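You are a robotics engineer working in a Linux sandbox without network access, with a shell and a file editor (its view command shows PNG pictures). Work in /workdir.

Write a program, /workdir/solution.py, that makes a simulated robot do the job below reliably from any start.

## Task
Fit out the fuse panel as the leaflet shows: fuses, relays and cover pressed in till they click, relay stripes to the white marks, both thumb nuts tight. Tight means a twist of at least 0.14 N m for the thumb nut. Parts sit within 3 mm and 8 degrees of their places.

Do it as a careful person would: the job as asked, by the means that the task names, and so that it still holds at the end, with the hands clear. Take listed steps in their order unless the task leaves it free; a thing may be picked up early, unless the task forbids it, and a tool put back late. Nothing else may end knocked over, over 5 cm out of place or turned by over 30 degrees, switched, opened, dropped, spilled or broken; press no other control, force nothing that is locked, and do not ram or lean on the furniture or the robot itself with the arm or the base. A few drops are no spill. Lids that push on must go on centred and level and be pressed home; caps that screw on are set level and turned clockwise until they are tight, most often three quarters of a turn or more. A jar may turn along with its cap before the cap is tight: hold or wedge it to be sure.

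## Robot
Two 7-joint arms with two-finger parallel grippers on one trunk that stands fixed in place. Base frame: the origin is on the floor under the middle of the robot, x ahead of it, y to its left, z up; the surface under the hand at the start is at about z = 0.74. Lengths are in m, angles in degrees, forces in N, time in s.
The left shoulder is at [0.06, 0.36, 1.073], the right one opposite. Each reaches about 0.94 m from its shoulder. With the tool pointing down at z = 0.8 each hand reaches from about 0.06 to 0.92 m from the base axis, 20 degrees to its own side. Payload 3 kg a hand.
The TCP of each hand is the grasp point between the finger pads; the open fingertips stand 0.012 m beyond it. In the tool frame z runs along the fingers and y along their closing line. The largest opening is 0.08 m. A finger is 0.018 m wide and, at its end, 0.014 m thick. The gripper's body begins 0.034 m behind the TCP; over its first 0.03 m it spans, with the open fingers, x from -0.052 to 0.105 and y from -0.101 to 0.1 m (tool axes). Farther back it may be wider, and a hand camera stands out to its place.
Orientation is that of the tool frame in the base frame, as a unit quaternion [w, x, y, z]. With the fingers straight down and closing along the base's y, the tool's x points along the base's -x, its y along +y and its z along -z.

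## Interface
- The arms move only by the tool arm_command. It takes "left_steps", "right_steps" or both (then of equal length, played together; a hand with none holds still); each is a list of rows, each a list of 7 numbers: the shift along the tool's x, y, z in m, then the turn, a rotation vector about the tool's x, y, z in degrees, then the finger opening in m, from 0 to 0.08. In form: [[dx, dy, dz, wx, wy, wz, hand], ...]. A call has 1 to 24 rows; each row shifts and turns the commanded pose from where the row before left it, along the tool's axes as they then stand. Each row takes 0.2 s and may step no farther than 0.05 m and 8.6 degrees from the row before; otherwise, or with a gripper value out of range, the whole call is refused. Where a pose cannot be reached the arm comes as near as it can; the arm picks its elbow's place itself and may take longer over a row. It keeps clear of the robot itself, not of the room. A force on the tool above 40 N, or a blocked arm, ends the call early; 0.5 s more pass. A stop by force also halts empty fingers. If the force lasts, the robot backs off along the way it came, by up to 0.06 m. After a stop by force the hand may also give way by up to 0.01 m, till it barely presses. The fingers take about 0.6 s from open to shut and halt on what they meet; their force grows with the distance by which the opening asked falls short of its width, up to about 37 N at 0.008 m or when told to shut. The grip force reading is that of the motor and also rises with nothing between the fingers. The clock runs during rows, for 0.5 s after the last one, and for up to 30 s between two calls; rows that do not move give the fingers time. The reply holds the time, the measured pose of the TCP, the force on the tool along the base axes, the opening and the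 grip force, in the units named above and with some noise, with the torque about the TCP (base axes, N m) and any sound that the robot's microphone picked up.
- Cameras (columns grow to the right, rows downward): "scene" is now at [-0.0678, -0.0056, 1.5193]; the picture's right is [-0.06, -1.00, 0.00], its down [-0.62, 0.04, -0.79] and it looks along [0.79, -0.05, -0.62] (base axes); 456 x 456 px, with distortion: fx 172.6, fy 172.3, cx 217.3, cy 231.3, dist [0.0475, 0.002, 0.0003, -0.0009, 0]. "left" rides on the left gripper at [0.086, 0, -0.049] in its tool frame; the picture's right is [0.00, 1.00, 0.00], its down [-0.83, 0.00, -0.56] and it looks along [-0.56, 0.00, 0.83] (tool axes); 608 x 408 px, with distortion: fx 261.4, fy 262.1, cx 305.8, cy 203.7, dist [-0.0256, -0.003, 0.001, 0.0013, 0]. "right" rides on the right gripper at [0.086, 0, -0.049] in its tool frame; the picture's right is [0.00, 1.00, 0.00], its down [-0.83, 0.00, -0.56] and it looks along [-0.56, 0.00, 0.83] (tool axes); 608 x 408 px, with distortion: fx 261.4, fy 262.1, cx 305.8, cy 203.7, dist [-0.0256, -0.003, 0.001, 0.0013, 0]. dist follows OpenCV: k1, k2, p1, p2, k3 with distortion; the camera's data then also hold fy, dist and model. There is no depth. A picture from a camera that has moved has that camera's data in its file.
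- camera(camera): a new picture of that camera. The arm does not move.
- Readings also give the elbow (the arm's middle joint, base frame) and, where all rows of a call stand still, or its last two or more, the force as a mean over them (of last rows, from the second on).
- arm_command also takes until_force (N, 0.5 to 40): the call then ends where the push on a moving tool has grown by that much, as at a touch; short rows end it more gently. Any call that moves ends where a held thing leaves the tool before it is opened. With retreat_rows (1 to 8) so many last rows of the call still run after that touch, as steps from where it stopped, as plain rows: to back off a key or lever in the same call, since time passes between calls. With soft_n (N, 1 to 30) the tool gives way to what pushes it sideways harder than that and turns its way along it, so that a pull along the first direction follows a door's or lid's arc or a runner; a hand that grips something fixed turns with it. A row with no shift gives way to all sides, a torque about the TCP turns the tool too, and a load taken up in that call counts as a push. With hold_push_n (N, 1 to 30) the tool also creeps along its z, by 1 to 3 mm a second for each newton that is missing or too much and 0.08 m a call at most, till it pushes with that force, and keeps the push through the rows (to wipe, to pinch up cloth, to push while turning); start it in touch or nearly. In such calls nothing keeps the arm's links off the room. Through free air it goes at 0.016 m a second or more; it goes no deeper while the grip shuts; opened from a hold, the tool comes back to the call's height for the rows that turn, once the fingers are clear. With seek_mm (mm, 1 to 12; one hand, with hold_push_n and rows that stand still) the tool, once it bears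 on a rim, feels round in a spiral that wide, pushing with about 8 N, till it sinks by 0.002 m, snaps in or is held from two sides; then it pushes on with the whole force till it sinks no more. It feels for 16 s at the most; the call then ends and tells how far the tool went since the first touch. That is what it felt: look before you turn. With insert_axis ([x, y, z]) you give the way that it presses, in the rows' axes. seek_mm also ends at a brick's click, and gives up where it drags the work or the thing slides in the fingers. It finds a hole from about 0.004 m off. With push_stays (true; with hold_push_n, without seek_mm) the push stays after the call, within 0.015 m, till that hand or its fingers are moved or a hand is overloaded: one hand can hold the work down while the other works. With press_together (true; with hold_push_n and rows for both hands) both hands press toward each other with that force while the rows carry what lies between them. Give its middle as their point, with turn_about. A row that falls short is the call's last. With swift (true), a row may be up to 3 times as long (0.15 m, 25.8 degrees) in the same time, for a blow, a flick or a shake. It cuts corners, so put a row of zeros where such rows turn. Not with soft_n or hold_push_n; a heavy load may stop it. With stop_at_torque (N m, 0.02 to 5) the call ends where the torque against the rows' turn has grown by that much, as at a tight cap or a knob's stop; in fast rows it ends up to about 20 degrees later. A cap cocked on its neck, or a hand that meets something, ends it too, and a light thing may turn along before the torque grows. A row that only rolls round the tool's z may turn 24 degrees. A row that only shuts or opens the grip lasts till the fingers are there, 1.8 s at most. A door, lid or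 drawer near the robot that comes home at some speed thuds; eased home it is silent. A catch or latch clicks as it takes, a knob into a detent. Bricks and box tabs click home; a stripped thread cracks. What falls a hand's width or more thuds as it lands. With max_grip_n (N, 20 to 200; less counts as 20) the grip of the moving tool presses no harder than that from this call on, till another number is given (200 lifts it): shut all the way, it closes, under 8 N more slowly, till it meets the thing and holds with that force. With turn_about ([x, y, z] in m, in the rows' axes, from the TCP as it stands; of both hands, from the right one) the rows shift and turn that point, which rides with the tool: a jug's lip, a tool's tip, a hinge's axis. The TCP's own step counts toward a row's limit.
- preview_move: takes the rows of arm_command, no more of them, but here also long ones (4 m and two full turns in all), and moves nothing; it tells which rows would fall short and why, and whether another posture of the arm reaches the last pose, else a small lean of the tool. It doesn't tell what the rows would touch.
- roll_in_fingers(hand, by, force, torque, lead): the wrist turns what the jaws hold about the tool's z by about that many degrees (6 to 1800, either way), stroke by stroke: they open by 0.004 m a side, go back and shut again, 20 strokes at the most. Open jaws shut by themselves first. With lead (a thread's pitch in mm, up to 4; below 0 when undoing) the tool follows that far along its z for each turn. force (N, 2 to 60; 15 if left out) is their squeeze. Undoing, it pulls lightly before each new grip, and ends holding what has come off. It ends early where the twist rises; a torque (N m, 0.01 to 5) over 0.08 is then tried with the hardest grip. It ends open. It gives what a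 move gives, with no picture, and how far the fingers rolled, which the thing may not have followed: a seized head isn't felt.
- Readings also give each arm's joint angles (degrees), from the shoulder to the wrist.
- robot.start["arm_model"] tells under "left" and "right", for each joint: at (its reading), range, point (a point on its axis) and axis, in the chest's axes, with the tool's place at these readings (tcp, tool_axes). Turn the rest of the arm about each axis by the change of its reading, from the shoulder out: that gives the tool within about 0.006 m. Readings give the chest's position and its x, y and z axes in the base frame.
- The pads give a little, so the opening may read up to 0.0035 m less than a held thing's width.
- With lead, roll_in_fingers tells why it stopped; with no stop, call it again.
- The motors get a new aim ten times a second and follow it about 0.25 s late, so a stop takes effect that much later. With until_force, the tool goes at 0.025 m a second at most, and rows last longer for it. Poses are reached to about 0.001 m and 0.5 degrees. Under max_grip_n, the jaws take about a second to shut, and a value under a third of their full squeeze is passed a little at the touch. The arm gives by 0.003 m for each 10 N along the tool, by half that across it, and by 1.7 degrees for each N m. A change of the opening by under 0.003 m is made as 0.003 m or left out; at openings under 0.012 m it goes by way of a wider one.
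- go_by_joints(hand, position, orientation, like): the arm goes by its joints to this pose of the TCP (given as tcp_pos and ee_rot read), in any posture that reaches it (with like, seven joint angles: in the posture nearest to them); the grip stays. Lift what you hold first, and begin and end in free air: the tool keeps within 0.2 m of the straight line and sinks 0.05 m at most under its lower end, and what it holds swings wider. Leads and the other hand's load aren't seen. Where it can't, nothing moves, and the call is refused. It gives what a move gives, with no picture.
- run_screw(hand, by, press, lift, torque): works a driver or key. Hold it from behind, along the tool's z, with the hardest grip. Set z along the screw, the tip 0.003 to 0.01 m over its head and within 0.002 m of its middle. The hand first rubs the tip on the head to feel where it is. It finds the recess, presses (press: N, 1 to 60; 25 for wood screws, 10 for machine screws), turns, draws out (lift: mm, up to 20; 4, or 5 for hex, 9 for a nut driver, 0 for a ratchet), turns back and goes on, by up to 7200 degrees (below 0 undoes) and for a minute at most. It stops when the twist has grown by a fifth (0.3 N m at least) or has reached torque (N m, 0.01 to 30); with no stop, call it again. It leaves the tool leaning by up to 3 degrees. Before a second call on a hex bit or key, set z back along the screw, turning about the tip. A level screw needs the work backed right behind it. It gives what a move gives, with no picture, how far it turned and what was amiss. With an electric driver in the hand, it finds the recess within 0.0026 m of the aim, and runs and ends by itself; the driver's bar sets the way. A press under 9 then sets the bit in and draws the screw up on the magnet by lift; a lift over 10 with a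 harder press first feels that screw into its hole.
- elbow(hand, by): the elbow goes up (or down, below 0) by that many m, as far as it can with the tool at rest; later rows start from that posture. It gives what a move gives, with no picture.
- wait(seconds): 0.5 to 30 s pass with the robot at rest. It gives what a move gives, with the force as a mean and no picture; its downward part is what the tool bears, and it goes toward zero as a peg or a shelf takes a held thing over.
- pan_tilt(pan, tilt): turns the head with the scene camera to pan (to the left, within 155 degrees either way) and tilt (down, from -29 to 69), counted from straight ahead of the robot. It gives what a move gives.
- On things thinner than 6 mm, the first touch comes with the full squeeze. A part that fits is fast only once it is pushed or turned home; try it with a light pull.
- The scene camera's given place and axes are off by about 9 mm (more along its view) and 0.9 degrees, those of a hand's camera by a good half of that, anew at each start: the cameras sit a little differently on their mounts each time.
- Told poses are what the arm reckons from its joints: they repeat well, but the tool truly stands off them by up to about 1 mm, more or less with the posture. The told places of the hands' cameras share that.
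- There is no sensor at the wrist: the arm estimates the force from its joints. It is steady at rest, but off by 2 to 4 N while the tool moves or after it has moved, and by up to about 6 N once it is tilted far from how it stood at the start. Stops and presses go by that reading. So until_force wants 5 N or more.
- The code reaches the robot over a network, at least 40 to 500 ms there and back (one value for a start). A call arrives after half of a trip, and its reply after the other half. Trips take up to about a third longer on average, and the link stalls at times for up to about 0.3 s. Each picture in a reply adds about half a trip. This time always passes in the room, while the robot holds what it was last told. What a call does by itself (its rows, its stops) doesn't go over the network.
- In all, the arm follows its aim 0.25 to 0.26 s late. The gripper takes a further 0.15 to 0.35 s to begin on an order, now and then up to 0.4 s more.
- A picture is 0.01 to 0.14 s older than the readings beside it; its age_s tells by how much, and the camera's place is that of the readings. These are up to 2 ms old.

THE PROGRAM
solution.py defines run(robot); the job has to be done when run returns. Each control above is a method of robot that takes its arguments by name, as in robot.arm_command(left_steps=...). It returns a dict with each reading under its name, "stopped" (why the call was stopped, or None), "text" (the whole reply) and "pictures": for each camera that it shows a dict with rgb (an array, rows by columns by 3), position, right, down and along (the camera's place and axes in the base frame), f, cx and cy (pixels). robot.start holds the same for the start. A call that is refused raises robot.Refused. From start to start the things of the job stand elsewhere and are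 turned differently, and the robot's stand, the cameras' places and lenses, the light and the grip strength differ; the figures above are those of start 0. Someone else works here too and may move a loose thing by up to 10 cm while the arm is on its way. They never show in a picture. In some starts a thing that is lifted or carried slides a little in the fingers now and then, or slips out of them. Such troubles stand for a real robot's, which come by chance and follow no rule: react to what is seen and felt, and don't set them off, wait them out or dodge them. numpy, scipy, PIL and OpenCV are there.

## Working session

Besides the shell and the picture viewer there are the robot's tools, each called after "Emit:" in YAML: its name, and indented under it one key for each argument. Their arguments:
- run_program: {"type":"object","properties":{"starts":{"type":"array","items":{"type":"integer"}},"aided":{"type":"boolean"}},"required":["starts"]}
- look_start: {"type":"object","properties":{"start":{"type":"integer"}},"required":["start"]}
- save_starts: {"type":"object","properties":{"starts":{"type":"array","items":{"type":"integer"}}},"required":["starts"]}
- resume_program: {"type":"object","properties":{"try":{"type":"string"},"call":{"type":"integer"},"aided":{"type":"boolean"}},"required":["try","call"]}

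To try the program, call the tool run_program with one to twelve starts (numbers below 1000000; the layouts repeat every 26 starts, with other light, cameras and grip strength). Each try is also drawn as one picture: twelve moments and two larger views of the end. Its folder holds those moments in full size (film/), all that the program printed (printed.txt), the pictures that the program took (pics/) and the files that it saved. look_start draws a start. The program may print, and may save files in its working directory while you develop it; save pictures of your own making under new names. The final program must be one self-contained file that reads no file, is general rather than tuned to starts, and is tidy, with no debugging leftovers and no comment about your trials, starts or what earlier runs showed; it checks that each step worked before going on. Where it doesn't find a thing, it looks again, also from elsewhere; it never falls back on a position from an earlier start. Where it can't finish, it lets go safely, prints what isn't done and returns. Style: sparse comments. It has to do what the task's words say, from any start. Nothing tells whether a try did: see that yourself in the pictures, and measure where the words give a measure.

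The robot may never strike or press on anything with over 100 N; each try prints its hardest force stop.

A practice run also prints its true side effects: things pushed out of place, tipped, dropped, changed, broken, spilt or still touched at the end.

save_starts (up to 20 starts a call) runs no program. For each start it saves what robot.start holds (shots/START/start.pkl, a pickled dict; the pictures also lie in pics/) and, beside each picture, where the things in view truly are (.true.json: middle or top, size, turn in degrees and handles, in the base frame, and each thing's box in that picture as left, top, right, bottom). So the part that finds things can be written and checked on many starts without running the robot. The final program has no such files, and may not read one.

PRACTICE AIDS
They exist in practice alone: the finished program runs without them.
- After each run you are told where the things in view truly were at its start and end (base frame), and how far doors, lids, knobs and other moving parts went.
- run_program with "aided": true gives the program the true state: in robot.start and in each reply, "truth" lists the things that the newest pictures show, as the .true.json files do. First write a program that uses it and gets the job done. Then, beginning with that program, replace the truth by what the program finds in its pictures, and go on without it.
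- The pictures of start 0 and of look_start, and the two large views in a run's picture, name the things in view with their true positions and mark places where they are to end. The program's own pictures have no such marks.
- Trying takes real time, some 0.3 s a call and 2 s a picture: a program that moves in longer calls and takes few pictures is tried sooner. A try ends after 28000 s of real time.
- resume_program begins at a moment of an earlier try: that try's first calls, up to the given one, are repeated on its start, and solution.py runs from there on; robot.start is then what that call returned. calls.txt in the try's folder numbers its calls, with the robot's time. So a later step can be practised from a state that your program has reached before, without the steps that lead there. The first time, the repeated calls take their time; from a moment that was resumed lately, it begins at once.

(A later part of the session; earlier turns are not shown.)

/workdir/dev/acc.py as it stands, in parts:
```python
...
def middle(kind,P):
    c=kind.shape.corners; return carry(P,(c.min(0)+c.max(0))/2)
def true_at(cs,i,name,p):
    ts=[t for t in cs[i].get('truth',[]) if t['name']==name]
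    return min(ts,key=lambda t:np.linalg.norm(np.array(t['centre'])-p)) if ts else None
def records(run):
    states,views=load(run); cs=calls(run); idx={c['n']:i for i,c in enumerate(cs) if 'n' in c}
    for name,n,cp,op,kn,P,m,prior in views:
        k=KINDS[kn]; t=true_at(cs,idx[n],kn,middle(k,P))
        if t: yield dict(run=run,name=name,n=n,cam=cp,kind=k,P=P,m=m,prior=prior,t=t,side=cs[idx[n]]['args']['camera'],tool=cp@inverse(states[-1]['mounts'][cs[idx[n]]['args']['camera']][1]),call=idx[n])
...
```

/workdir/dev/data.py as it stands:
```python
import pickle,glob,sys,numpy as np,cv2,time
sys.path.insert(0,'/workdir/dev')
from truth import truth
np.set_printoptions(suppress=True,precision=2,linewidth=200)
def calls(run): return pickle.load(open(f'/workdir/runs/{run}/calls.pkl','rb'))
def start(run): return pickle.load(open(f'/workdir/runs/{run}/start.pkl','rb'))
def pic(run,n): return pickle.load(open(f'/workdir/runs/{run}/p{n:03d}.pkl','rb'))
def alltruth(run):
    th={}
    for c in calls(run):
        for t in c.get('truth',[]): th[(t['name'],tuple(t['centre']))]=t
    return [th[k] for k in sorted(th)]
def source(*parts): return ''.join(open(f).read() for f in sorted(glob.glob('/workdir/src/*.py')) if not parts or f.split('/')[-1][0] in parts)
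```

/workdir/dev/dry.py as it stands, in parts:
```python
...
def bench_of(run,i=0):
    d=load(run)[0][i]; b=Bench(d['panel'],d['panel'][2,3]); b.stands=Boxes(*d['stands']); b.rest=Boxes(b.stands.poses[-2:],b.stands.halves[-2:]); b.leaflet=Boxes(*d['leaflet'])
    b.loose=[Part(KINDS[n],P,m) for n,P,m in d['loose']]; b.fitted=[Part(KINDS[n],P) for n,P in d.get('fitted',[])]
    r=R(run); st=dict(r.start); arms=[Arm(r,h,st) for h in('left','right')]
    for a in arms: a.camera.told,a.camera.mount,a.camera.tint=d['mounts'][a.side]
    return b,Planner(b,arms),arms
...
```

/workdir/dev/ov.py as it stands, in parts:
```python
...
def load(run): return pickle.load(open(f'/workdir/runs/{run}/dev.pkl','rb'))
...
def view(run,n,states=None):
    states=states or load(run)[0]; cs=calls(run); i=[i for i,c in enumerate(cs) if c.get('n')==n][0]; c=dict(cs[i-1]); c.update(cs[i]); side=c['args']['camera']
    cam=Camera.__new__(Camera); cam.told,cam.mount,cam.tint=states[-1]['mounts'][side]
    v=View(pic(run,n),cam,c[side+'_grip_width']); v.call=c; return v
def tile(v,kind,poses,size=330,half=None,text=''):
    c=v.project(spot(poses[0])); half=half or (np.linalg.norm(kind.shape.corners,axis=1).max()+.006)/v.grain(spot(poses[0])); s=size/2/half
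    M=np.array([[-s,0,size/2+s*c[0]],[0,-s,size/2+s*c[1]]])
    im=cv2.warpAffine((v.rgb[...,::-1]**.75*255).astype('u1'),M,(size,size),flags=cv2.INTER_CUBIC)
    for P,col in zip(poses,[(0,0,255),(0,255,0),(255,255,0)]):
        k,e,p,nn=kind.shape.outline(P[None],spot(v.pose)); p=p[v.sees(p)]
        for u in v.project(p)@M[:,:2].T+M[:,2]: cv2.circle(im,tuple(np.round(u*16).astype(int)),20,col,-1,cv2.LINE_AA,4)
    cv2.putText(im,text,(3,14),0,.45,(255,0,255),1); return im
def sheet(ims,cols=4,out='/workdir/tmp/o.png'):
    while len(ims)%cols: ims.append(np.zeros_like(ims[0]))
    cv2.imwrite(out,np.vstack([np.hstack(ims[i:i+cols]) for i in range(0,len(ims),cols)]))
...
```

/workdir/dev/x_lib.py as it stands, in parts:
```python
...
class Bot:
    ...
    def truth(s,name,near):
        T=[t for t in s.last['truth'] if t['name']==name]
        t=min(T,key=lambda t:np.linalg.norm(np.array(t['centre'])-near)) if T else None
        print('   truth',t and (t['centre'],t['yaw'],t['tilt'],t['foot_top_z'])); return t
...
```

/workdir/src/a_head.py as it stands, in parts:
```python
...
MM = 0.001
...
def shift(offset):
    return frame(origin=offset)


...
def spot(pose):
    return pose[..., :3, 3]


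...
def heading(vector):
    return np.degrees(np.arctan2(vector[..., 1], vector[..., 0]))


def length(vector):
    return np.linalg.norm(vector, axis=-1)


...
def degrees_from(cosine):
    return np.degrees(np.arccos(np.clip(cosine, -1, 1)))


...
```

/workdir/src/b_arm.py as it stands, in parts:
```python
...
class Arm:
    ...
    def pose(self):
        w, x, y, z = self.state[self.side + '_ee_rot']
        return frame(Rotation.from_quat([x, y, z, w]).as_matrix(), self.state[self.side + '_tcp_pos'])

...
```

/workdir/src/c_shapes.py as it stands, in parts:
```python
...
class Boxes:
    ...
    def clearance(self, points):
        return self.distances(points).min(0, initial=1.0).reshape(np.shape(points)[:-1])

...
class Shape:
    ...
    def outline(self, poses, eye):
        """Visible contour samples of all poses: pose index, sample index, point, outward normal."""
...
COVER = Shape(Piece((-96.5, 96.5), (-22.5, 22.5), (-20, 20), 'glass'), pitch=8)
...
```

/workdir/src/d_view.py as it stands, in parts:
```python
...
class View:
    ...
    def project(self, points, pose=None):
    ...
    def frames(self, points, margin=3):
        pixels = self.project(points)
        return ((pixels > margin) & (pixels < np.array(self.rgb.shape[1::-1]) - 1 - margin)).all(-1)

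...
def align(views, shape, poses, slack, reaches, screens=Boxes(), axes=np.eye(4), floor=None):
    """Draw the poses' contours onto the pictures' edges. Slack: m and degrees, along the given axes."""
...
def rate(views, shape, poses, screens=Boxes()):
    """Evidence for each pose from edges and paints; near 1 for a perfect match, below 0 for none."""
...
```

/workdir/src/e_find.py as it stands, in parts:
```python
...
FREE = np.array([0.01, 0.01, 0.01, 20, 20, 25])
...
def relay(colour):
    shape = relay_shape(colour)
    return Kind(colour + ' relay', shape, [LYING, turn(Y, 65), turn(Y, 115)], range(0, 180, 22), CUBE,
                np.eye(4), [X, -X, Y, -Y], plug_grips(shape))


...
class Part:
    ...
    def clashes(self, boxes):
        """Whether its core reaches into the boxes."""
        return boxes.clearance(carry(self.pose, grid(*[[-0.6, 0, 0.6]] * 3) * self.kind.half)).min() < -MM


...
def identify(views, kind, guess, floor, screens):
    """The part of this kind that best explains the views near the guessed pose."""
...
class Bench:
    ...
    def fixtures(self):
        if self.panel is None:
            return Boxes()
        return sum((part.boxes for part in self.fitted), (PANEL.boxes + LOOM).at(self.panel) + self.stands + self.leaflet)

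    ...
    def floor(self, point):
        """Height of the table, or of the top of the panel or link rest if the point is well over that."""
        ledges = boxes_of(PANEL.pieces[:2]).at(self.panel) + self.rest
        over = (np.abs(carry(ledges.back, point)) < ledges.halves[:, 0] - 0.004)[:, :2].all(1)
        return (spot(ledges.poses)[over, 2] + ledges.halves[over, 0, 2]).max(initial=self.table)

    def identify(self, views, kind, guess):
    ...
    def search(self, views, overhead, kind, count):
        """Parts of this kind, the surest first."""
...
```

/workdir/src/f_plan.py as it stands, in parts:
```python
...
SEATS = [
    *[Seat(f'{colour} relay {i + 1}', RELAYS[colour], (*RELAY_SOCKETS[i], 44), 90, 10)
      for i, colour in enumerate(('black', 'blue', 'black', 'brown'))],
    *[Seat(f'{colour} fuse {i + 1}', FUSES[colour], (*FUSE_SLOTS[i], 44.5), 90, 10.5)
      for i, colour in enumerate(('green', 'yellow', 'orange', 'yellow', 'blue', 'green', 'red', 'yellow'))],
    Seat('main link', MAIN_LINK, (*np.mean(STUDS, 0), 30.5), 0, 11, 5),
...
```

```bash
cd /workdir/dev; cat acc.py held.py; cat > t1.py <<'E'
from ov import *
ims=[]
for run in ('019_start18','019_start25'):
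    states,views=load(run)
    vs=[v for v in views if v[0]=='find_held' and v[4]=='fuse cover']
    name,n,cp,op,kn,P,m,prior=vs[0]; v=view(run,n,states)
    im=(v.rgb[...,::-1]**.75*255).astype('u1').copy()
    for Q,col in ((P,(0,0,255)),(v.tool@prior,(0,255,0))):
        k,e,p,nn=COVER.outline(Q[None],spot(v.pose)); p=p[v.frames(p)]
        for u in v.project(p): cv2.circle(im,tuple(np.round(u).astype(int)),2,col,-1)
    ims.append(im[::-1,::-1])
cv2.imwrite('/workdir/tmp/o.png',np.hstack(ims))
E
python3 t1.py
```

```text
"""acc.py runs... : errors of logged fits against the aided truth"""
from ov import *
def middle(kind,P):
    c=kind.shape.corners; return carry(P,(c.min(0)+c.max(0))/2)
def true_at(cs,i,name,p):
    ts=[t for t in cs[i].get('truth',[]) if t['name']==name]
    return min(ts,key=lambda t:np.linalg.norm(np.array(t['centre'])-p)) if ts else None
def records(run):
    states,views=load(run); cs=calls(run); idx={c['n']:i for i,c in enumerate(cs) if 'n' in c}
    for name,n,cp,op,kn,P,m,prior in views:
        k=KINDS[kn]; t=true_at(cs,idx[n],kn,middle(k,P))
        if t: yield dict(run=run,name=name,n=n,cam=cp,kind=k,P=P,m=m,prior=prior,t=t,side=cs[idx[n]]['args']['camera'],tool=cp@inverse(states[-1]['mounts'][cs[idx[n]]['args']['camera']][1]),call=idx[n])
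if __name__=='__main__':
  rows=collections.defaultdict(list)
  for run in sys.argv[1:]:
    last=None
    for r in records(run):
        k,P,t=r['kind'],r['P'],r['t']; e=(middle(k,P)-t['centre'])*1e3; tilt=degrees_from(-P[2,2])-t['tilt']
        if r['name']=='find_held':
            T=r['tool']; e0=(middle(k,T@r['prior'])-t['centre'])*1e3; role='give' if r['prior'][2,2]<.7 else 'take' if abs(T[2,2])<.85 else 'seat'
            rows[role,k.family].append([*T[:3,:3].T@e,tilt,*T[:3,:3].T@e0,degrees_from(-(T@r['prior'])[2,2])-t['tilt'],r['m'],r['n']])
        elif r['name']=='follow' or last is not P:
            rows[r['name'],k.family].append([*e,tilt,e@P[:3,2],0,0,0,r['m'],r['n']])
        last=P
  for key in sorted(rows):
    a=np.array(rows[key]); print(key,len(a),'mean',a.mean(0)[:9].round(1),'sd',a.std(0)[:8].round(1),'worst',a[np.argsort(-np.linalg.norm(a[:,:3]-np.median(a[:,:3],0),axis=1))[:2]][:,[0,1,2,3,9]].round(1).tolist())
"""held.py runs...: re-run find_held with the logged priors (or free: ignoring the prior's detail)"""
from acc import *
rows=collections.defaultdict(list); bad=[]
for run in sys.argv[1:]:
    for r in records(run):
        if r['name']!='find_held': continue
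        k,t,T=r['kind'],r['t'],r['tool']; v=view(run,r['n']); role='give' if r['prior'][2,2]<.7 else 'take' if abs(T[2,2])<.85 else 'seat'
        p=find_held(v,Part(k,r['prior'])); P=T@p.pose
        Pf=align([v],k.shape,P,SLIDING,np.array([1.5,1,.7,.7])*MM,axes=T)[0]
        row=[]
        for Q in(P,Pf,T@r['prior']): row+=[*T[:3,:3].T@(middle(k,Q)-t['centre'])*1e3,degrees_from(-Q[2,2])-t['tilt']]
        rows[role,k.family,run[-2:],r['side'][0]].append(row+[p.merit])
        if np.linalg.norm(row[:3])>2.7 or abs(row[3])>5: bad.append(tile(v,k,[P,T@r['prior']],size=260,text=f"{run[-2:]} {r['n']} {np.round(row[:4]).astype(int)} {p.merit:.1f}"))
np.set_printoptions(precision=1)
for key in sorted(rows):
    a=np.array(rows[key]); m,s=a.mean(0),a.std(0); print(*key,len(a),'fit',m[:4],s[[0,2,3]],'free',m[[4,6,7]],s[[4,6,7]],'prior',m[[8,10,11]],s[[8,10,11]],'m%.2f'%a[:,12].min())
if bad: sheet(bad[:15],5)
```

View /workdir/tmp/o.png

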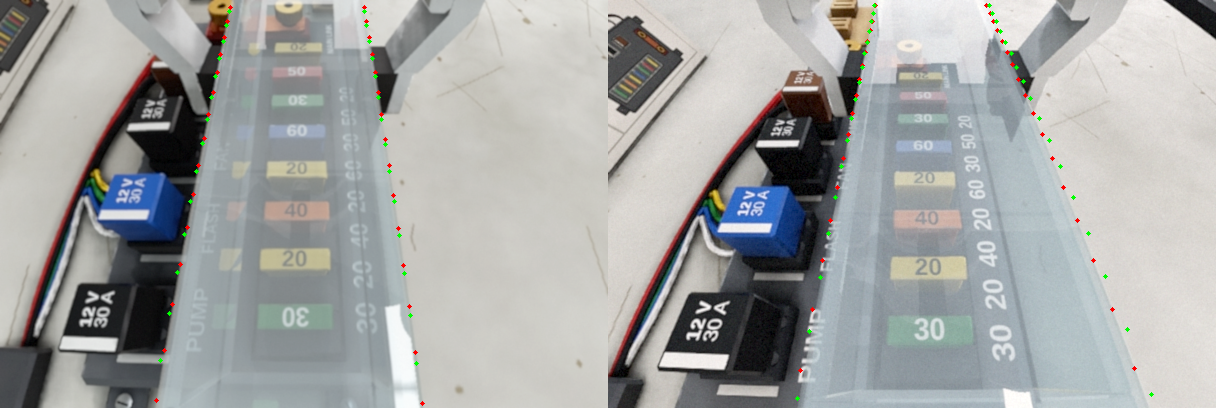

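```bash
cd /workdir/dev; cat > t1.py <<'E'
from acc import *
for s in range(17,26):
    run=f'019_start{s}'; out=[]
    for r in records(run):
        if r['name']!='find_held': continue
        k,P,t,T=r['kind'],r['P'],r['t'],r['tool']
        e=T[:3,:3].T@(middle(k,P)-t['centre'])*1e3; e0=T[:3,:3].T@(middle(k,T@r['prior'])-t['centre'])*1e3
        a=degrees_from(-P[2,2])-t['tilt']; a0=degrees_from(-(T@r['prior'])[2,2])-t['tilt']
        role='give' if r['prior'][2,2]<.7 else 'take' if abs(T[2,2])<.85 else 'seat'
        if length(e0)>3 or abs(a0)>5 or length(e)>2.8 or abs(a)>5: out.append(f"p{r['n']} {k.family} {role} prior{np.round([*e0,a0]).astype(int)} fit{np.round([*e,a]).astype(int)} m{r['m']:.1f}")
    print(s,' | '.join(out))
E
python3 t1.py; python3 acc.py 019_start{17,18,19,20,21,22,23,24,25} | grep -v "give\|take\|seat" | cut -c1-250
```

```text
17 p15 relay give prior[ -3   1 -14   0] fit[  0   1 -12   8] m-0.2 | p16 relay take prior[-12   0  -1   0] fit[ 0  0  1 -5] m0.9
18 p23 relay seat prior[-2  1  2 -1] fit[-2  1  2 -1] m0.6 | p31 relay take prior[1 1 0 0] fit[-1  1  2  1] m0.4 | p32 relay seat prior[-3  1  1 -1] fit[ 0  1 -1  0] m0.8 | p40 relay seat prior[-4  1  0 -2] fit[-1  1  0 -2] m0.6 | p109 fuse give prior[ 0 -2 -3 -2] fit[ 0 -1  0  2] m0.6 | p130 cover seat prior[0 1 0 0] fit[6 1 0 0] m0.3 | p131 cover seat prior[ 6  1  1 -1] fit[ 6  1  1 -1] m0.4 | p132 cover seat prior[6 1 0 0] fit[6 1 0 0] m0.5 | p133 cover seat prior[ 6  1  2 -1] fit[ 6  1  2 -1] m0.5
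19 p19 relay take prior[1 0 1 0] fit[-2  0  2  1] m1.2 | p36 relay give prior[ 2 -1  2  0] fit[ 1 -1  1  1] m0.6
20 p45 fuse give prior[4 1 0 2] fit[ 3  1 -1  2] m0.8
21 p55 fuse give prior[ 2  1 -4 -1] fit[ 2  1 -3 -1] m0.8 | p83 fuse seat prior[ 2  0  2 -8] fit[ 2  0  1 -8] m1.1 | p84 fuse seat prior[ 1  1  1 -9] fit[ 1  1  1 -9] m1.1 | p85 fuse seat prior[ 2  1  2 -8] fit[ 2  1  2 -8] m1.1 | p86 fuse seat prior[ 2  1  1 -8] fit[ 2  1  1 -8] m1.1 | p87 fuse seat prior[ 1  1  2 -9] fit[ 1  1  2 -9] m1.1
22 p22 relay seat prior[-3 -1  1 -1] fit[-3 -1  1 -1] m0.8 | p64 fuse seat prior[-3 -1  0 -3] fit[-1 -1  2  7] m0.8 | p65 fuse seat prior[-1 -1  3 -7] fit[ 0 -1  3 -6] m1.0 | p78 fuse seat prior[-3 -1  1 -4] fit[-3 -1  1 -4] m0.8
23 
24 p28 relay take prior[ 2  0 -2  0] fit[ 2  0 -1  0] m1.6
25 p55 relay give prior[ 2  0 -2 -2] fit[0 0 1 0] m0.0 | p67 fuse give prior[ 3  0 -1  2] fit[ 3  0 -1  2] m0.7 | p97 fuse give prior[ 3 -1 -1  2] fit[ 3  0 -1  2] m0.7 | p114 fuse seat prior[ 1 -1  2 -2] fit[ 2 -1  3  5] m0.6 | p115 fuse seat prior[ 2  0  4 -9] fit[ 2  0  3 -9] m0.9 | p131 cover seat prior[2 0 1 0] fit[7 0 2 1] m0.3 | p135 cover seat prior[12  1 -1 -8] fit[12  1  0 -8] m0.3 | p136 cover seat prior[10  0 -1 -8] fit[10  0  0 -1] m0.3 | p137 cover seat prior[11  0  0 -5] fit[11  0  0 -5] m0.4 | p138 cover seat prior[11  0 -1 -4] fit[11  0  0 -4] m0.3 | p139 cover seat prior[10  0  0 -4] fit[10  0  0 -4] m0.3 | p140 cover seat prior[10  0 -1 -4] fit[10  0  0 -4] m0.4
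('follow', 'cover') 8 mean [ 0.5  1.4 -0.4  0.8  0.5  0.   0.   0.   0.9] sd [0.8 3.6 0.8 1.4 0.6 0.  0.  0. ] worst [[1.5, 10.3, 1.6, 4.6, 134.0], [-0.7, 2.5, -1.0, 0.4, 130.0]]
('follow', 'fuse') 74 mean [0.  0.1 0.1 1.8 0.1 0.  0.  0.  1. ] sd [0.7 0.7 0.6 1.1 0.8 0.  0.  0. ] worst [[0.4, 0.4, 2.4, 8.4, 14.0], [-0.2, 2.1, -1.1, -0.1, 93.0]]
('follow', 'link') 6 mean [-0.2  0.6  0.4  0.6 -0.4  0.   0.   0.   1.3] sd [0.7 0.6 0.5 0.4 0.5 0.  0.  0. ] worst [[1.3, 1.4, -0.3, 1.2, 114.0], [-0.9, 0.2, 1.3, 1.0, 106.0]]
('follow', 'nut') 11 mean [-0.2  0.   0.5  0.1 -0.5  0.   0.   0.   0.9] sd [0.6 0.7 0.3 0.  0.3 0.  0.  0. ] worst [[-0.8, 1.2, 0.1, 0.1, 122.0], [1.0, -0.7, 0.9, 0.0, 125.0]]
('follow', 'relay') 47 mean [-0.   0.2 -0.2  0.4 -0.2  0.   0.   0.   1.3] sd [0.8 0.9 0.5 0.5 0.8 0.  0.  0. ] worst [[1.4, -1.6, 1.1, 3.0, 25.0], [0.8, 2.4, -0.4, -0.1, 24.0]]
('inspect', 'cover') 8 mean [ 0.2  1.7 -0.2  0.5  0.2  0.   0.   0.   1. ] sd [0.9 3.8 0.9 1.1 0.7 0.  0.  0. ] worst [[1.9, 11.7, 2.0, 3.4, 132.0], [-0.9, 1.7, -0.7, 0.0, 128.0]]
('inspect', 'fuse') 75 mean [ 0.1  0.1  0.1  1.8 -0.3  0.   0.   0.   1. ] sd [0.7 0.8 0.6 1.2 0.7 0.  0.  0. ] worst [[-0.7, -0.1, 2.5, 9.0, 12.0], [0.0, 1.9, -1.1, 0.0, 91.0]]
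('inspect', 'link') 6 mean [-0.2  0.5  0.4  0.3 -0.4  0.   0.   0.   1.4] sd [0.6 0.6 0.6 0.5 0.5 0.  0.  0. ] worst [[1.0, 1.4, -0.3, 1.3, 112.0], [-0.6, 0.6, 1.3, 0.7, 104.0]]
('inspect', 'nut') 11 mean [-0.2 -0.1  0.5  0.  -0.5  0.   0.   0.   0.9] sd [0.7 0.4 0.3 0.  0.3 0.  0.  0. ] worst [[1.2, -0.3, 0.9, 0.0, 123.0], [0.7, 0.3, 0.8, 0.0, 116.0]]
('inspect', 'relay') 50 mean [ 0.   0.1 -0.1  0.1  0.1  0.   0.   0.   1.3] sd [0.7 0.8 0.5 0.5 0.7 0.  0.  0. ] worst [[1.1, -2.3, 0.3, -0.0, 12.0], [-1.0, -1.7, 0.4, 0.1, 21.0]]
```

```bash
cd /workdir; grep ">>\|<<\|!!\|grasp" runs/019_start23/trace.txt | awk '/fit black relay 3/{f=1} f' | cut -c1-230 | head -24; echo; grep ">>\|<<\|!!\|grasp" runs/019_start23/trace.txt | grep -B8 -A3 "!!" | cut -c1-230 | head -30; cd dev; python3 dry.py 019_start{17,18,19,20,21,22,23,24,25}
```

```text
[200] >> fit black relay 3
[200] >> inspect <black relay m1.40 [792.5, -180.3, 752.8] z[-0.27, -0.96, -0.0] x[-0.0, 0.0, -1.0] w0.0>
[208] << inspect  = <black relay m1.36 [792.8, -178.3, 752.7] z[-0.28, -0.96, 0.0] x[-0.0, -0.0, -1.0] w0.0>
[208] >> pick <black relay m1.36 [792.8, -178.3, 752.7] z[-0.28, -0.96, 0.0] x[-0.0, -0.0, -1.0] w0.0> black relay 3
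[208]    grasp G(s3.8 right T([791.2, -183.9, 759.9] yaw-16 tilt0) open51 <black relay m0.00 [0.0, 5.9, 7.2] z[0.0, -1.0, -0.0] x[0.0, -0.0, 1.0] w35.9>)
[213] << follow <black relay m1.36 [792.8, -178.3, 752.7] z[-0.28, -0.96, 0.0] x[-0.0, -0.0, -1.0] w0.0> = <black relay m1.54 [792.0, -178.7, 752.7] z[-0.26, -0.97, -0.0] x[0.0, 0.0, -1.0] w0.0>
[219] << pick  = right
[219] >> lay_down right
[225] << fit  = False
[225] >> fit black relay 3
[225] >> inspect <black relay m0.65 [465.0, -2.3, 753.3] z[-0.86, 0.5, -0.0] x[0.0, -0.0, -1.0] w0.0>
[245] >> survey 
[304] >> survey 
[358] >> survey 
[400] >> stand_down 

[0] >> survey 
[42] << calibrate T([610.0, 75.0, 740.0] yaw-175 tilt180) = T([629.8, 75.7, 739.8] yaw180 tilt180)
[42] >> put_aside <yellow fuse m0.96 [797.2, 132.0, 749.2] z[0.45, 0.87, -0.18] x[-0.28, -0.05, -0.96] w0.0>
[42] >> inspect <yellow fuse m0.96 [797.2, 132.0, 749.2] z[0.45, 0.87, -0.18] x[-0.28, -0.05, -0.96] w0.0>
[49] << inspect  = <yellow fuse m0.77 [797.1, 131.7, 747.7] z[0.44, 0.89, -0.11] x[-0.24, -0.01, -0.97] w0.0>
[49] >> pick <yellow fuse m0.77 [797.1, 131.7, 747.7] z[0.44, 0.89, -0.11] x[-0.24, -0.01, -0.97] w0.0>
[49]    grasp G(s-0.8 left T([800.0, 138.3, 758.1] yaw-11 tilt7) open54 <yellow fuse m0.00 [1.5, -5.7, 11.2] z[-0.26, 0.97, -0.0] x[0.23, 0.06, 0.97] w40.4>)
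[53] << follow <yellow fuse m0.77 [797.1, 131.7, 747.7] z[0.44, 0.89, -0.11] x[-0.24, -0.01, -0.97] w0.0> = <yellow fuse m0.89 [796.7, 131.9, 747.7] z[0.45, 0.89, -0.12] x[-0.24, -0.02, -0.97] w0.0>
[56] !! SETBACK in pick <yellow fuse m0.77 [797.1, 131.7, 747.7] z[0.44, 0.89, -0.11] x[-0.24, -0.01, -0.97] w0.0> : the fingers met something on their way down
[56] >> stand_down 
[57] >> fit black relay 1
[57] >> inspect <black relay m1.45 [796.8, -280.5, 752.9] z[-0.99, 0.11, 0.0] x[-0.0, 0.0, -1.0] w0.0>
--
[132] << follow <blue relay m1.43 [459.5, 0.3, 752.7] z[-1.0, 0.01, -0.0] x[0.0, -0.0, -1.0] w0.0> = <blue relay m1.41 [458.7, -0.5, 752.7] z[-1.0, 0.01, 0.01] x[-0.01, -0.0, -1.0] w0.0>
[138] << pick  = right
[138] >> hand_over right
[141] << find_held <blue relay m0.00 [-8.5, 0.0, 10.6] z[1.0, 0.0, 0.0] x[-0.0, 0.0, 1.0] w26.4> = <blue relay m0.92 [-8.8, 0.1, 10.2] z[1.0, 0.0, -0.0] x[0.0, 0.0, 1.0] w26.4>
[151] << find_held <blue relay m0.00 [1.8, 0.0, 14.6] z[0.13, -0.0, 0.99] x[0.99, 0.0, -0.13] w26.1> = <blue relay m1.15 [1.6, -0.1, 14.9] z[0.13, -0.0, 0.99] x[0.99, 0.0, -0.13] w26.1>
[151] << hand_over  = left
[151] >> press_in left blue relay 2
[151] >> offer left blue relay 2 0.0090
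[152] !! SETBACK in offer left blue relay 2 0.0090 : it slipped out of the fingers
[152] >> stand_down 
[153] >> fit blue relay 2
[153] >> inspect <blue relay m0.00 [597.3, 42.6, 739.8] z[0.0, 0.0, 1.0] x[1.0, 0.0, 0.0] w0.0>
019_start17 16 brown relay [ 74 -15] m1.32 d0.7 s3.3 lay | green fuse [89 30] m0.94 d1.1 NOGRASP | yellow fuse [62 22] m0.78 d0.7 s3.4 lay | red fuse [75 20] m0.73 d2.1 s-2.2 lay | thumb nut [ 43 -23] m0.61 d0.6 s3.4
019_start18 16 black relay [ 84 -15] m1.20 d1.0 s3.4 lay | yellow fuse [64 28] m1.01 d1.1 s2.7 lay | green fuse [84 13] m0.94 d1.5 s2.1 lay | blue relay [82 -5] m0.79 d1.5 s3.3 lay | thumb nut [ 84 -21] m0.66 d1.4 s3.2 lay
019_start19 16 yellow fuse [69 19] m1.21 d1.7 s2.8 lay | yellow fuse [79 20] m1.18 d1.1 s3.3 lay | green fuse [76 -2] m0.90 d1.2 s-0.7 lay
019_start20 16 brown relay [ 82 -28] m1.39 d1.8 s3.7 lay | red fuse [83 12] m1.03 d1.2 s2.3 lay | yellow fuse [77  1] m0.90 d1.9 s-3.8 lay
019_start21 16 red fuse [76 19] m1.22 d0.6 s3.5 lay | yellow fuse [80  8] m1.04 d0.5 s1.4 lay | green fuse [78  2] m1.01 d1.5 s-0.4 | blue fuse [69 19] m0.92 d0.9 s2.6 lay
019_start22 16 brown relay [ 82 -11] m1.35 d1.2 s3.2 lay | fuse cover [89 21] m0.98 d1.3 s2.9 lay | thumb nut [ 87 -36] m0.74 d1.6 s2.8 lay | green fuse [69 17] m0.47 d2.3 s1.8
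019_start23 16 blue relay [76 -8] m1.26 d1.5 s3.7 lay | red fuse [84 32] m1.16 d0.8 s3.4 lay | brown relay [76  6] m0.98 d0.7 s2.8 lay | yellow fuse [79 23] m0.97 d1.5 s0.8 lay | yellow fuse [80 14] m0.96 d1.3 s-0.5 lay | thumb nut [81 -1] m0.84 d1.1 s1.4 lay
019_start24 16 black relay [ 82 -27] m1.74 d2.0 s3.7 lay | brown relay [79 -3] m1.47 d0.6 s3.4 lay | red fuse [57 11] m1.22 d1.1 s3.0 lay | fuse cover [88 32] m0.93 d1.0 s3.1 lay | yellow fuse [77  4] m0.92 d1.6 s1.2
019_start25 16 black relay [ 90 -23] m1.34 d1.1 s2.7 lay | blue relay [83 -1] m1.30 d1.6 s3.1 lay | red fuse [58 41] m1.06 d1.7 s3.0 lay | green fuse [70 24] m1.05 d1.3 s3.1 lay | yellow fuse [57 12] m0.84 d0.5 s2.5 lay | yellow fuse [60 21] m0.74 d4.0 s3.3 lay | thumb nut [ 67 -13] m0.61 d1.4 s3.5
```

```bash
cd /workdir; sed -n '/^\[214\]/,/^\[246\]/p' runs/019_start23/trace.txt | sed "s/ q \[[^]]*\]//; s/like.*\]//" | cut -c1-190 | head -30; cd dev; cat > t1.py <<'E'
from ov import *
def pics(run,lo,hi): return [c['n'] for i,c in enumerate(calls(run)) if 'n' in c and lo<=i<hi]
ns=pics('019_start23',245,304); print(ns)
ims=[cv2.resize((view('019_start23',n).rgb[::-1,::-1,::-1]**.75*255).astype('u1'),None,fx=1,fy=1) for n in ns[-6:-4]]
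ns=pics('019_start22',400,700); print(ns); 
states,views=load('019_start22'); print([ (s['call'],len(s['loose'])) for s in states])
E
python3 t1.py; cd ..;  grep ">>\|<<\|!!\|grasp\|picture" runs/019_start22/trace.txt | awk '/fit green fuse 6/{f=1} f' | cut -c1-200 | head -12
```

```text
[214]   arm_co r 1 0.05060000000000009  t 398.8 [0.7901, -0.1838, 0.7846] F [-0.4, -1.5, 0.4] Mz -0.01 w 0.051  
[215]   arm_co r 7 0.05060000000000009 {'until_force': 8} t 400.9 [0.7914, -0.1845, 0.76] F [-0.8, -0.7, 0.4] Mz 0.04 w 0.051  
[216]   arm_co r 1 0.05060000000000009  t 401.8 [0.7899, -0.1843, 0.7602] F [0.5, -1.3, 0.8] Mz 0.0 w 0.051  
[217]   arm_co r 1 0.0 {'max_grip_n': 200} t 407.6 [0.79, -0.1843, 0.7602] F [0.5, -1.2, 0.6] Mz 0.01 w 0.0348  
[218]   arm_co r 4 0.0 {'until_force': 25} t 409.1 [0.7903, -0.1847, 0.7737] F [-0.2, -1.4, -0.4] Mz 0.1 w 0.0348  
[219]   arm_co r 2 0.0  t 410.3 [0.7896, -0.1847, 0.8136] F [0.8, -1.5, -0.9] Mz -0.11 w 0.0348  
[219] << pick  = right
[219] >> lay_down right
[220]   arm_co r 3 0.0  t 411.8 [0.7895, -0.1847, 0.879] F [-0.7, 0.0, -1.6] Mz 0.14 w 0.0348  
[221]   go_by_ r 0   t 417.8 [0.4605, 0.0002, 0.8118] F [0.3, 0.4, -1.1] Mz 0.09 w 0.0348  
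[222]   arm_co r 2 0.0  t 418.9 [0.4592, -0.0006, 0.7732] F [0.4, -0.9, -0.6] Mz 0.06 w 0.0348  
[223]   arm_co r 4 0.0 {'until_force': 7} t 420.4 [0.4602, 0.001, 0.7608] F [0.4, -1.5, -1.1] Mz -0.05 w 0.0348  
[224]   arm_co r 1 0.0558  t 421.8 [0.4602, 0.0009, 0.7608] F [0.1, -1.3, -0.9] Mz -0.05 w 0.0559  
[225]   arm_co r 4 0.0558  t 423.3 [0.4603, -0.0006, 0.8109] F [0.6, -1.2, -1.3] Mz -0.07 w 0.0559  
[225] << fit  = False
[225] >> fit black relay 3
[225] >> inspect <black relay m0.65 [465.0, -2.3, 753.3] z[-0.86, 0.5, -0.0] x[0.0, -0.0, -1.0] w0.0>
[226]   go_by_ r 0   t 428.5 [0.4197, -0.4205, 1.0197] F [1.3, -0.9, -1.5] Mz 0.06 w 0.0559  
[227]   go_by_ l 0   t 430.8 [0.4579, 0.0013, 0.8408] F [-0.6, 3.4, 0.6] Mz -0.01 w 0.0351  
[228]   arm_co l 1 0.08  t 432.6 [0.4583, 0.0024, 0.8405] F [-1.6, 2.9, 0.5] Mz -0.01 w 0.0799  
[229]   arm_co l 1 0.08  t 433.5 [0.4584, 0.0025, 0.8405] F [-1.5, 3.1, 0.5] Mz 0.0 w 0.0799  
[230]   picture 40 left
[231]   go_by_ l 0   t 437.7 [0.4722, 0.0016, 0.8404] F [-2.9, 1.4, -0.1] Mz 0.03 w 0.0799  
[232]   arm_co l 1 0.08  t 438.6 [0.4722, 0.0016, 0.8405] F [-3.1, 1.4, -0.1] Mz 0.02 w 0.0799  
[233]   picture 41 left
[234]   go_by_ l 0   t 441.5 [0.6079, 0.1068, 0.8644] F [-1.0, 0.5, -0.5] Mz -0.03 w 0.0799  
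[235]   arm_co l 1 0.08  t 442.4 [0.6074, 0.1059, 0.864] F [-1.6, 2.0, -1.3] Mz 0.01 w 0.0799  
[236]   picture 42 left
[237]   go_by_ l 0   t 446.5 [0.5945, 0.0996, 0.864] F [-1.8, 2.0, -0.2] Mz -0.06 w 0.0799  
[238]   arm_co l 1 0.08  t 447.5 [0.5945, 0.0996, 0.8639] F [-1.4, 1.8, -0.2] Mz -0.06 w 0.0799  
[46, 47, 48, 49, 50, 51, 52, 53, 54, 55, 56, 57, 58, 59, 60, 61, 62, 63]
[67, 68, 69, 70, 71, 72, 73, 74, 75, 76, 77, 78, 79, 80, 81, 82, 83, 84, 85, 86, 87, 88, 89, 90, 91, 92, 93, 94, 95, 96, 97, 98, 99, 100, 101, 102, 103, 104, 105, 106, 107, 108, 109, 110, 111, 112, 113, 114, 115, 116, 117, 118, 119, 120, 121, 122, 123, 124, 125, 126, 127, 128, 129, 130, 131, 132, 133, 134]
[(42, 16), (99, 15), (140, 14), (182, 13), (207, 13), (247, 12), (287, 11), (328, 10), (353, 10), (409, 9), (449, 8), (491, 7), (557, 7), (617, 7), (665, 7), (673, 6)]
[491] >> fit green fuse 6
[491] >> inspect <green fuse m0.47 [694.0, 173.2, 771.0] z[-0.03, -0.01, -1.0] x[0.14, 0.99, -0.02] w0.0>
[495]   picture 79 left
[498]   picture 80 left
[498] >> survey 
[503]   picture 81 left
[506]   picture 82 left
[509]   picture 83 left
[512]   picture 84 left
[515]   picture 85 left
[518]   picture 86 left
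[522]   picture 87 right
```

```bash
cd /workdir/dev; cat > t1.py <<'E'
from ov import *
cs=calls('019_start23')
for i,c in enumerate(cs):
    if 'n' in c and 36<=c['n']<=46: print(i,c['n'],[ (t['centre'],t['yaw'],t['tilt']) for t in c['truth'] if t['name']=='black relay'])
def im(run,n,s=.66): return cv2.resize((view(run,n).rgb[::-1,::-1,::-1]**.75*255).astype('u1'),None,fx=s,fy=s,interpolation=cv2.INTER_AREA)
sheet([im('019_start23',n) for n in (40,42,43,44)]+[im('019_start22',n) for n in (79,80)],3)
E
python3 t1.py
```

```text
193 36 [([0.708, 0.153, 0.778], -90.0, 2), ([0.791, -0.185, 0.753], -105.0, 90)]
204 37 [([0.708, 0.153, 0.778], -90.0, 2), ([0.791, -0.185, 0.753], -105.0, 90)]
207 38 [([0.708, 0.153, 0.778], -90.0, 2), ([0.791, -0.185, 0.753], -105.0, 90)]
212 39 [([0.708, 0.153, 0.778], -90.0, 2), ([0.791, -0.185, 0.753], -105.0, 90)]
229 40 [([0.708, 0.153, 0.778], -90.0, 2), ([0.421, -0.432, 1.011], 91.0, 96)]
232 41 [([0.708, 0.153, 0.778], -90.0, 2), ([0.421, -0.432, 1.011], 91.0, 96)]
235 42 [([0.708, 0.153, 0.778], -90.0, 2), ([0.42, -0.432, 1.011], 91.0, 96)]
238 43 [([0.708, 0.153, 0.778], -90.0, 2), ([0.42, -0.432, 1.011], 91.0, 96)]
241 44 [([0.708, 0.153, 0.778], -90.0, 2), ([0.42, -0.432, 1.011], 91.0, 96)]
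244 45 [([0.708, 0.153, 0.778], -90.0, 2), ([0.42, -0.432, 1.011], 91.0, 96)]
249 46 [([0.708, 0.153, 0.778], -90.0, 2), ([0.42, -0.444, 1.011], 91.0, 96)]
```

View /workdir/tmp/o.png

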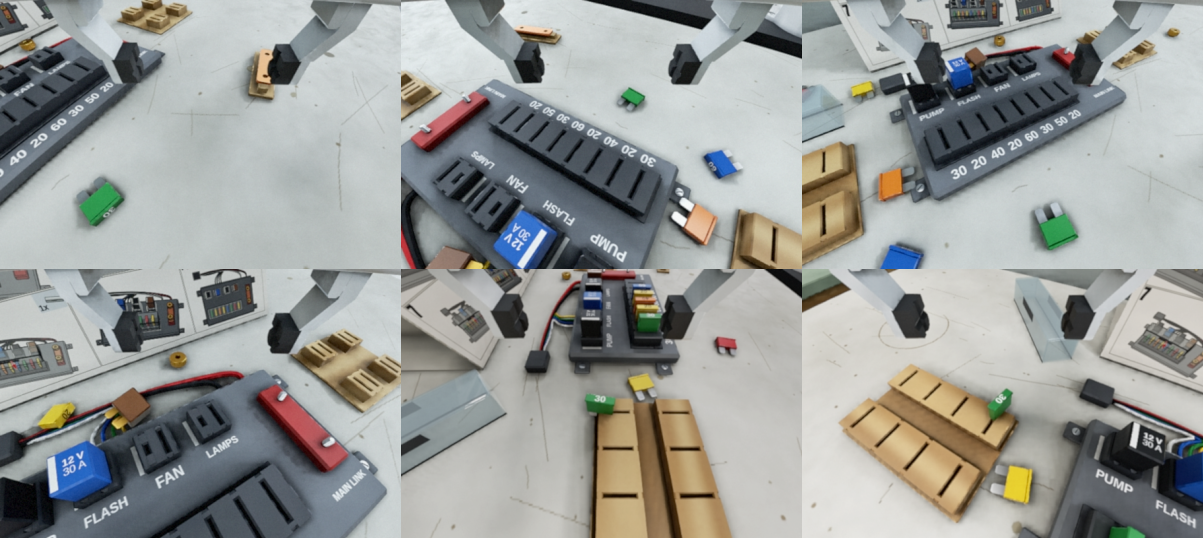

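```bash
cd /workdir
echo "end-on grips:"; grep -h "grasp G" runs/019_start*/trace.txt | grep -c "relay.*w3[3-9]"; grep -h "grasp G" runs/019_start*/trace.txt | grep -c "fuse m.*w3[2-9]";  grep -h "grasp G" runs/019_start*/trace.txt | wc -l; cd dev; cat > pi.py <<'E'
"""pi.py runs: insertion statistics"""
import sys,re
for run in sys.argv[1:]:
    out=[];cur=None
    for l in open(f'/workdir/runs/{run}/trace.txt'):
        if '>> press_in' in l or '>> lay_link' in l or '>> screw_on' in l: cur=[l.split()[4][:3]+l.split()[5][0]+':']; out.append(cur)
        elif cur is not None and 'arm_co' in l and 'until_force' in l:
            f=re.search(r"until_force': (\d+)",l).group(1); z=float(re.search(r't [\d.]+ \[[^,]*,[^,]*, ([\d.]+)',l).group(1))
            cur.append({'7':'o','24':'p','34':'P'}.get(f,f'f{f}')+('!' if 'heard' in l else '')+('X' if 'limit' in l else ''))
        elif '>> fit' in l: cur=None
    print(run[-7:],' '.join(''.join(c) for c in out))
E
python3 pi.py 019_start{17,18,19,20,21,22,23,24,25}; grep -h -o "heard[^|]*" ../runs/019_start*/trace.txt | sort | uniq -c
```

```text
end-on grips:
5
11
150
start17 blar:oopP! blur:opP!
start18 blar:opP! blur:opP blar:op! bror:opP! gref:op! yelf:op! oraf:op! yelf:op! bluf:oooop! gref:oooop! redf:op! yelf:op! mail:of8 thun:ooo thun:ooo fusc:oooopPP
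start19 blar:op! blur:opP! blar:opP! bror:op! gref:op! yelf:op! oraf:oooop! yelf:ooooop! bluf:oooop! gref:oooopP! redf:oooop!
start20 blar:opP! blur:opP! blar:opP! bror:op! gref:op! yelf:op! oraf:op! yelf:oop! bluf:op! gref:op! redf:op! yelf:op! mail:of8 thun:ooo thun:ooo fusc:op!
start21 blar:op! blur:oop! blar:op! bror:opP! gref:op! yelf:op! oraf:oooooop! yelf:oooooop! bluf:oooooop! gref:oop! redf:ooop! yelf:op! mail:of8 thun:ooo thun:ooo fusc:op!
start22 blar:op! blur:op! blar:opP! bror:op! gref:op! yelf:op! oraf:oopPP! yelf:op! bluf:op!
start23 blar:opP! blur: blur:op!
start24 blar:op! blur:op! blar:op! bror:op! gref:op! yelf:op! oraf:op! yelf:op! bluf:op! gref:op! redf:op! yelf:op! mail:oooof8 thun:ooo thun:ooo fusc:op!
start25 blar:oopP! blur:op! blar:op! bror:opPP! gref:op! yelf:op! oraf:op! yelf:op! bluf:op! gref:op! redf:op! yelf:oopP! mail:of8 thun:ooo thun:oXoo fusc:opXPP fusc:ooooooo fusc:op!
      3 heard: snap
     85 heard: snap 
      1 heard: thud
      3 heard: thud 
```

```bash
cd /workdir/dev; cat > off.py <<'E'
"""off.py runs: true position of the part at each first touch relative to its true seat"""
from acc import *
import re
for run in sys.argv[1:]:
    cs=calls(run); L=open(f'/workdir/runs/{run}/trace.txt').read().split('\n'); states,_=load(run); panel=states[0]['panel']
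    true=shift([round(spot(panel)[0]/.05+.4)*.05-.02+.0004,round((spot(panel)[1]+.0245)/.05)*.05-.0248,.74])
    print(run,'panel err',np.round((spot(panel)-spot(true))*1e3,1),round(heading(panel[:3,0]),2))
    seat=None; row=[]
    for l in L:
        m=re.match(r'\[(\d+)\] >> offer (\w+) (.*) 0\.0',l)
        if m:
            if len(row)>2 or '-a' in sys.argv[0]: print('  ',*row)
            seat=[s for s in SEATS if s.name==m.group(3)][0]; row=[m.group(2)[0]+' '+seat.name]; side=m.group(2)
        if '<< panel_offset' in l: po=l.split('= ')[1].replace(' ','')
        if seat and "until_force': 7" in l and 'arm_co' in l:
            i=int(l[1:l.index(']')])-1; S=spot(true@seat.pose); t=true_at(cs,i,seat.kind.name,S)
            if t and seat.kind.family in('fuse','relay'): row.append(f"\n      po{po} at{np.round((t['centre']-S)*1e3).astype(int)} yaw{t['yaw']:.0f} t{t['tilt']} tcp{np.round((cs[i][side+'_tcp_pos']-S)*1e3,1)}")
        if '>> fit' in l: seat=None
E
python3 off.py 019_start{18,19,21} | cut -c1-150
```

```text
019_start18 panel err [-0.2 -0.1  0.4] -0.11
   r blue fuse 5 
      po[0.79,0.26,0.15] at[1 0 4] yaw90 t1 tcp[ 0.8 -0.7 25.7] 
      po[0.89,0.28,0.15] at[1 1 4] yaw90 t3 tcp[ 1.   0.5 25.7] 
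      po[0.64,0.31,0.21] at[1 1 4] yaw90 t3 tcp[ 1.1  1.  25.6] 
      po[0.57,0.34,0.26] at[0 1 2] yaw90 t3 tcp[ 0.5  0.8 23.6]
   r green fuse 6 
      po[0.64,0.34,0.12] at[1 0 4] yaw-90 t1 tcp[ 1.5 -0.8 25.3] 
      po[0.86,0.43,0.14] at[1 0 4] yaw-90 t1 tcp[ 0.9 -0.  25.2] 
      po[0.73,0.35,-0.14] at[1 0 4] yaw-90 t1 tcp[ 1.1 -0.2 25.4] 
      po[0.9,0.42,0.13] at[0 0 0] yaw-90 t1 tcp[ 0.3 -0.4 21.2]
019_start19 panel err [ 0.  -0.2 -0.7] -0.14
   r orange fuse 3 
      po[0.17,0.21,-0.19] at[1 0 4] yaw90 t2 tcp[ 0.4  0.2 23.9] 
      po[0.22,0.1,-0.18] at[1 0 3] yaw90 t0 tcp[ 0.6 -0.5 23.4] 
      po[0.01,0.33,0.01] at[2 1 6] yaw90 t0 tcp[ 2.   0.4 25.8] 
      po[0.05,0.33,-0.03] at[1 0 3] yaw90 t1 tcp[ 0.5 -0.2 22.8]
   r yellow fuse 4 
      po[0.15,0.16,-0.13] at[1 0 4] yaw89 t1 tcp[ 0.5 -0.8 25.1] 
      po[0.4,0.39,-0.05] at[1 0 4] yaw90 t1 tcp[ 0.3  0.3 24.7] 
      po[0.15,0.27,-0.09] at[1 0 4] yaw90 t2 tcp[ 0.8  1.  25.5] 
      po[0.23,0.19,0.09] at[1 0 3] yaw89 t1 tcp[ 0.4  0.2 24.3] 
      po[0.18,0.15,-0.07] at[1 1 0] yaw90 t2 tcp[ 0.6  1.3 21.5]
   r blue fuse 5 
      po[0.23,0.24,-0.13] at[1 1 4] yaw90 t2 tcp[ 0.3  0.7 25. ] 
      po[0.28,0.36,-0.06] at[1 1 4] yaw90 t3 tcp[ 0.4  1.4 25.1] 
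      po[0.47,0.53,-0.08] at[2 1 5] yaw90 t3 tcp[ 1.4  1.1 26.2] 
      po[0.42,0.21,0.01] at[1 0 1] yaw90 t2 tcp[ 0.2  0.3 22.2]
   r green fuse 6 
      po[0.23,0.31,0.04] at[1 0 4] yaw89 t2 tcp[ 0.9 -0.4 25. ] 
      po[0.31,0.2,-0.08] at[1 0 4] yaw89 t2 tcp[ 0.7 -0.3 25. ] 
      po[0.34,0.07,0.16] at[2 1 6] yaw89 t2 tcp[ 1.9 -0.3 26.6] 
      po[0.22,0.12,-0.3] at[1 0 1] yaw90 t1 tcp[ 0.2 -1.3 22. ]
019_start21 panel err [-0.6  0.2  0. ] -0.07
   l blue relay 2 
      po[0.22,0.64,0.1] at[0 2 5] yaw-90 t0 tcp[-0.1  2.1 25.5] 
      po[0.1,0.63,0.05] at[0 0 1] yaw-90 t1 tcp[ 0.4  0.1 21.9]
   r orange fuse 3 
      po[0.43,0.14,0.33] at[0 3 7] yaw90 t4 tcp[ 0.8  2.9 26.9] 
      po[0.43,0.07,0.31] at[-1  3  7] yaw90 t4 tcp[-0.2  2.8 26.9] 
      po[0.41,-0.08,0.28] at[1 2 7] yaw90 t4 tcp[ 1.5  2.6 26.6] 
      po[0.41,-0.16,0.33] at[-2  2  7] yaw90 t4 tcp[-0.9  2.  26.6] 
      po[0.52,-0.03,0.17] at[0 3 7] yaw90 t3 tcp[ 0.3  3.6 26.5] 
      po[0.46,-0.05,0.24] at[0 0 3] yaw90 t1 tcp[ 0.7  0.5 22.4]
   r yellow fuse 4 
      po[0.5,0.12,0.29] at[0 3 7] yaw90 t2 tcp[ 1.   1.1 27. ] 
      po[0.5,0.27,0.28] at[-1  2  7] yaw90 t2 tcp[-0.4  0.7 26.8] 
      po[0.57,0.08,0.05] at[1 2 7] yaw90 t2 tcp[ 1.3  0.9 26.7] 
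      po[0.57,0.11,0.1] at[-2  1  6] yaw90 t1 tcp[-1.6 -0.1 26. ] 
      po[0.39,-0.11,0.41] at[0 3 7] yaw90 t2 tcp[ 0.1  1.8 26.5] 
      po[0.45,0.21,0.16] at[ 0  0 -1] yaw90 t0 tcp[ 0.8 -0.4 18.7]
   l blue fuse 5 
      po[0.47,0.68,0.26] at[0 0 7] yaw-90 t8 tcp[-0.7 -3.5 25.9] 
      po[0.34,0.66,0.36] at[0 1 7] yaw-90 t9 tcp[-0.1 -2.8 26. ] 
      po[0.41,0.76,0.28] at[2 1 7] yaw-90 t9 tcp[ 1.4 -3.1 25.8] 
      po[0.35,0.72,0.38] at[-2  1  7] yaw-90 t9 tcp[-2.5 -2.9 25.9] 
      po[0.36,0.72,0.17] at[1 2 7] yaw-90 t9 tcp[ 0.2 -1.9 25.8] 
      po[0.38,0.57,0.27] at[ 1 -2  0] yaw-90 t6 tcp[ 0.2 -4.8 18.4]
   r green fuse 6 
      po[0.57,0.04,0.26] at[1 0 6] yaw90 t0 tcp[ 1.1 -0.4 25. ] 
      po[0.6,-0.04,0.3] at[1 0 0] yaw90 t1 tcp[ 1.4  0.5 19.1]
   r red fuse 7 
      po[0.35,-0.05,0.17] at[-1  2  7] yaw90 t3 tcp[-0.7  0.3 27.7] 
      po[0.49,0.13,0.46] at[-1  2  7] yaw90 t3 tcp[-0.6 -0.  27.5] 
      po[0.43,0.22,0.29] at[ 1  0 -1] yaw90 t1 tcp[ 1.3 -0.7 19. ]
```

```bash
cd /workdir; grep -B3 -A2 "passed its limit" runs/019_start25/trace.txt | sed "s/ q \[[^]]*\]//; s/like.*\]//" | cut -c1-230 | head -7; cd dev; cat > t1.py <<'E'
from dry import *
run='019_start22'; b,pl,arms=bench_of(run,11)
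vs=[view(run,n) for n in (79,80)]; part=[p for p in b.loose if p.kind.name=='green fuse'][0]
print([t for t in truth(22) if t['name']=='green fuse'])
k=part.kind; f=b.fixtures()
p=identify(vs,k,part.pose,b.floor(spot(part.pose)),f); print(p.merit,spot(p.pose),p.pose[:3,2],p.clashes(b.stands),f.clearance(spot(p.pose)))
q=align(vs,k.shape,part.pose,FREE,np.array([3,2,1.5,1])*MM,f); print(spot(q[0]),rate(vs,k.shape,q,f)/k.usual,rate(vs,k.body,q,f),rate(vs,k.shape,q)/k.usual)
from bench import wire
ims=[tile(v,k,[q[0],p.pose],size=400,half=45) for v in vs]
sheet(ims,2)
print(np.round(spot(b.stands.poses)*1e3),np.round(b.stands.halves[:,0]*1e3))
E
python3 t1.py
```

```text
[905] << panel_offset T([629.4, 76.0, 739.4] yaw-180 tilt180) = [0.0, 0.0, 0.0]
[906]   arm_co r 1 0.0  t 1508.4 [0.691, -0.0656, 0.8039] F [-1.0, -0.9, -0.3] Mz 0.26 w 0.0199  
[907]   arm_co r 1 0.0  t 1509.3 [0.6912, -0.0658, 0.7994] F [-0.9, -0.1, 0.1] Mz 0.35 w 0.0199  
[908]   arm_co r 5 0.0 {'until_force': 7} t 1510.6 [0.6918, -0.0664, 0.7942] F [0.6, 0.5, -1.3] Mz 0.27 w 0.0198  stopped in row 4 (right hand): the force on the tool passed its limit at 40 N (the readings are from after the stop)
[909]   arm_co r 23 0.0 {'hold_push_n': 5, 'turn_about': [np.float64(-0.0009721028978302293), np.float64(6.044081606260132e-05), 0]} t 1515.9 [0.6909, -0.0658, 0.7919] F [-3.3, 1.9, 3.2] Mz 0.18 w 0.0188  
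[910]   arm_co r 5 0.0 {'until_force': 7} t 1517.5 [0.6909, -0.0658, 0.7919] F [-1.2, 1.5, -2.1] Mz 0.18 w 0.0188  stopped in row 5 (right hand): FORCE; 's line, as far along as the tool got
--
[{'name': 'green fuse', 'centre': [0.54, 0.387, 0.744], 'size': [0.009, 0.029, 0.034], 'yaw': 165.0, 'tilt': 88, 'foot_top_z': [0.739, 0.749]}, {'name': 'green fuse', 'centre': [0.694, 0.174, 0.763], 'size': [0.009, 0.029, 0.034], 'yaw': 81.0, 'tilt': 0, 'foot_top_z': [0.745, 0.78]}]
0.295217732094344 [0.69 0.17 0.77] [-0.01  0.02 -1.  ] False 0.01138165019921678
[0.69 0.17 0.77] [0.39] [0.38] [0.42]
[[ 645.  234.  742.]
 [ 677.  234.  751.]
 [ 613.  234.  751.]
 [ 708. -306.  742.]
 [ 732. -342.  751.]
 [ 673. -333.  751.]
 [ 742. -279.  751.]
 [ 683. -270.  751.]
 [ 530. -301.  742.]
 [ 530. -301.  749.]] [[56. 82.  2.]
 [20. 79.  7.]
 [20. 79.  7.]
 [56. 55.  2.]
 [16. 15.  7.]
 [16. 15.  7.]
 [16. 15.  7.]
 [16. 15.  7.]
 [50. 16.  2.]
 [47.  7.  5.]]
```

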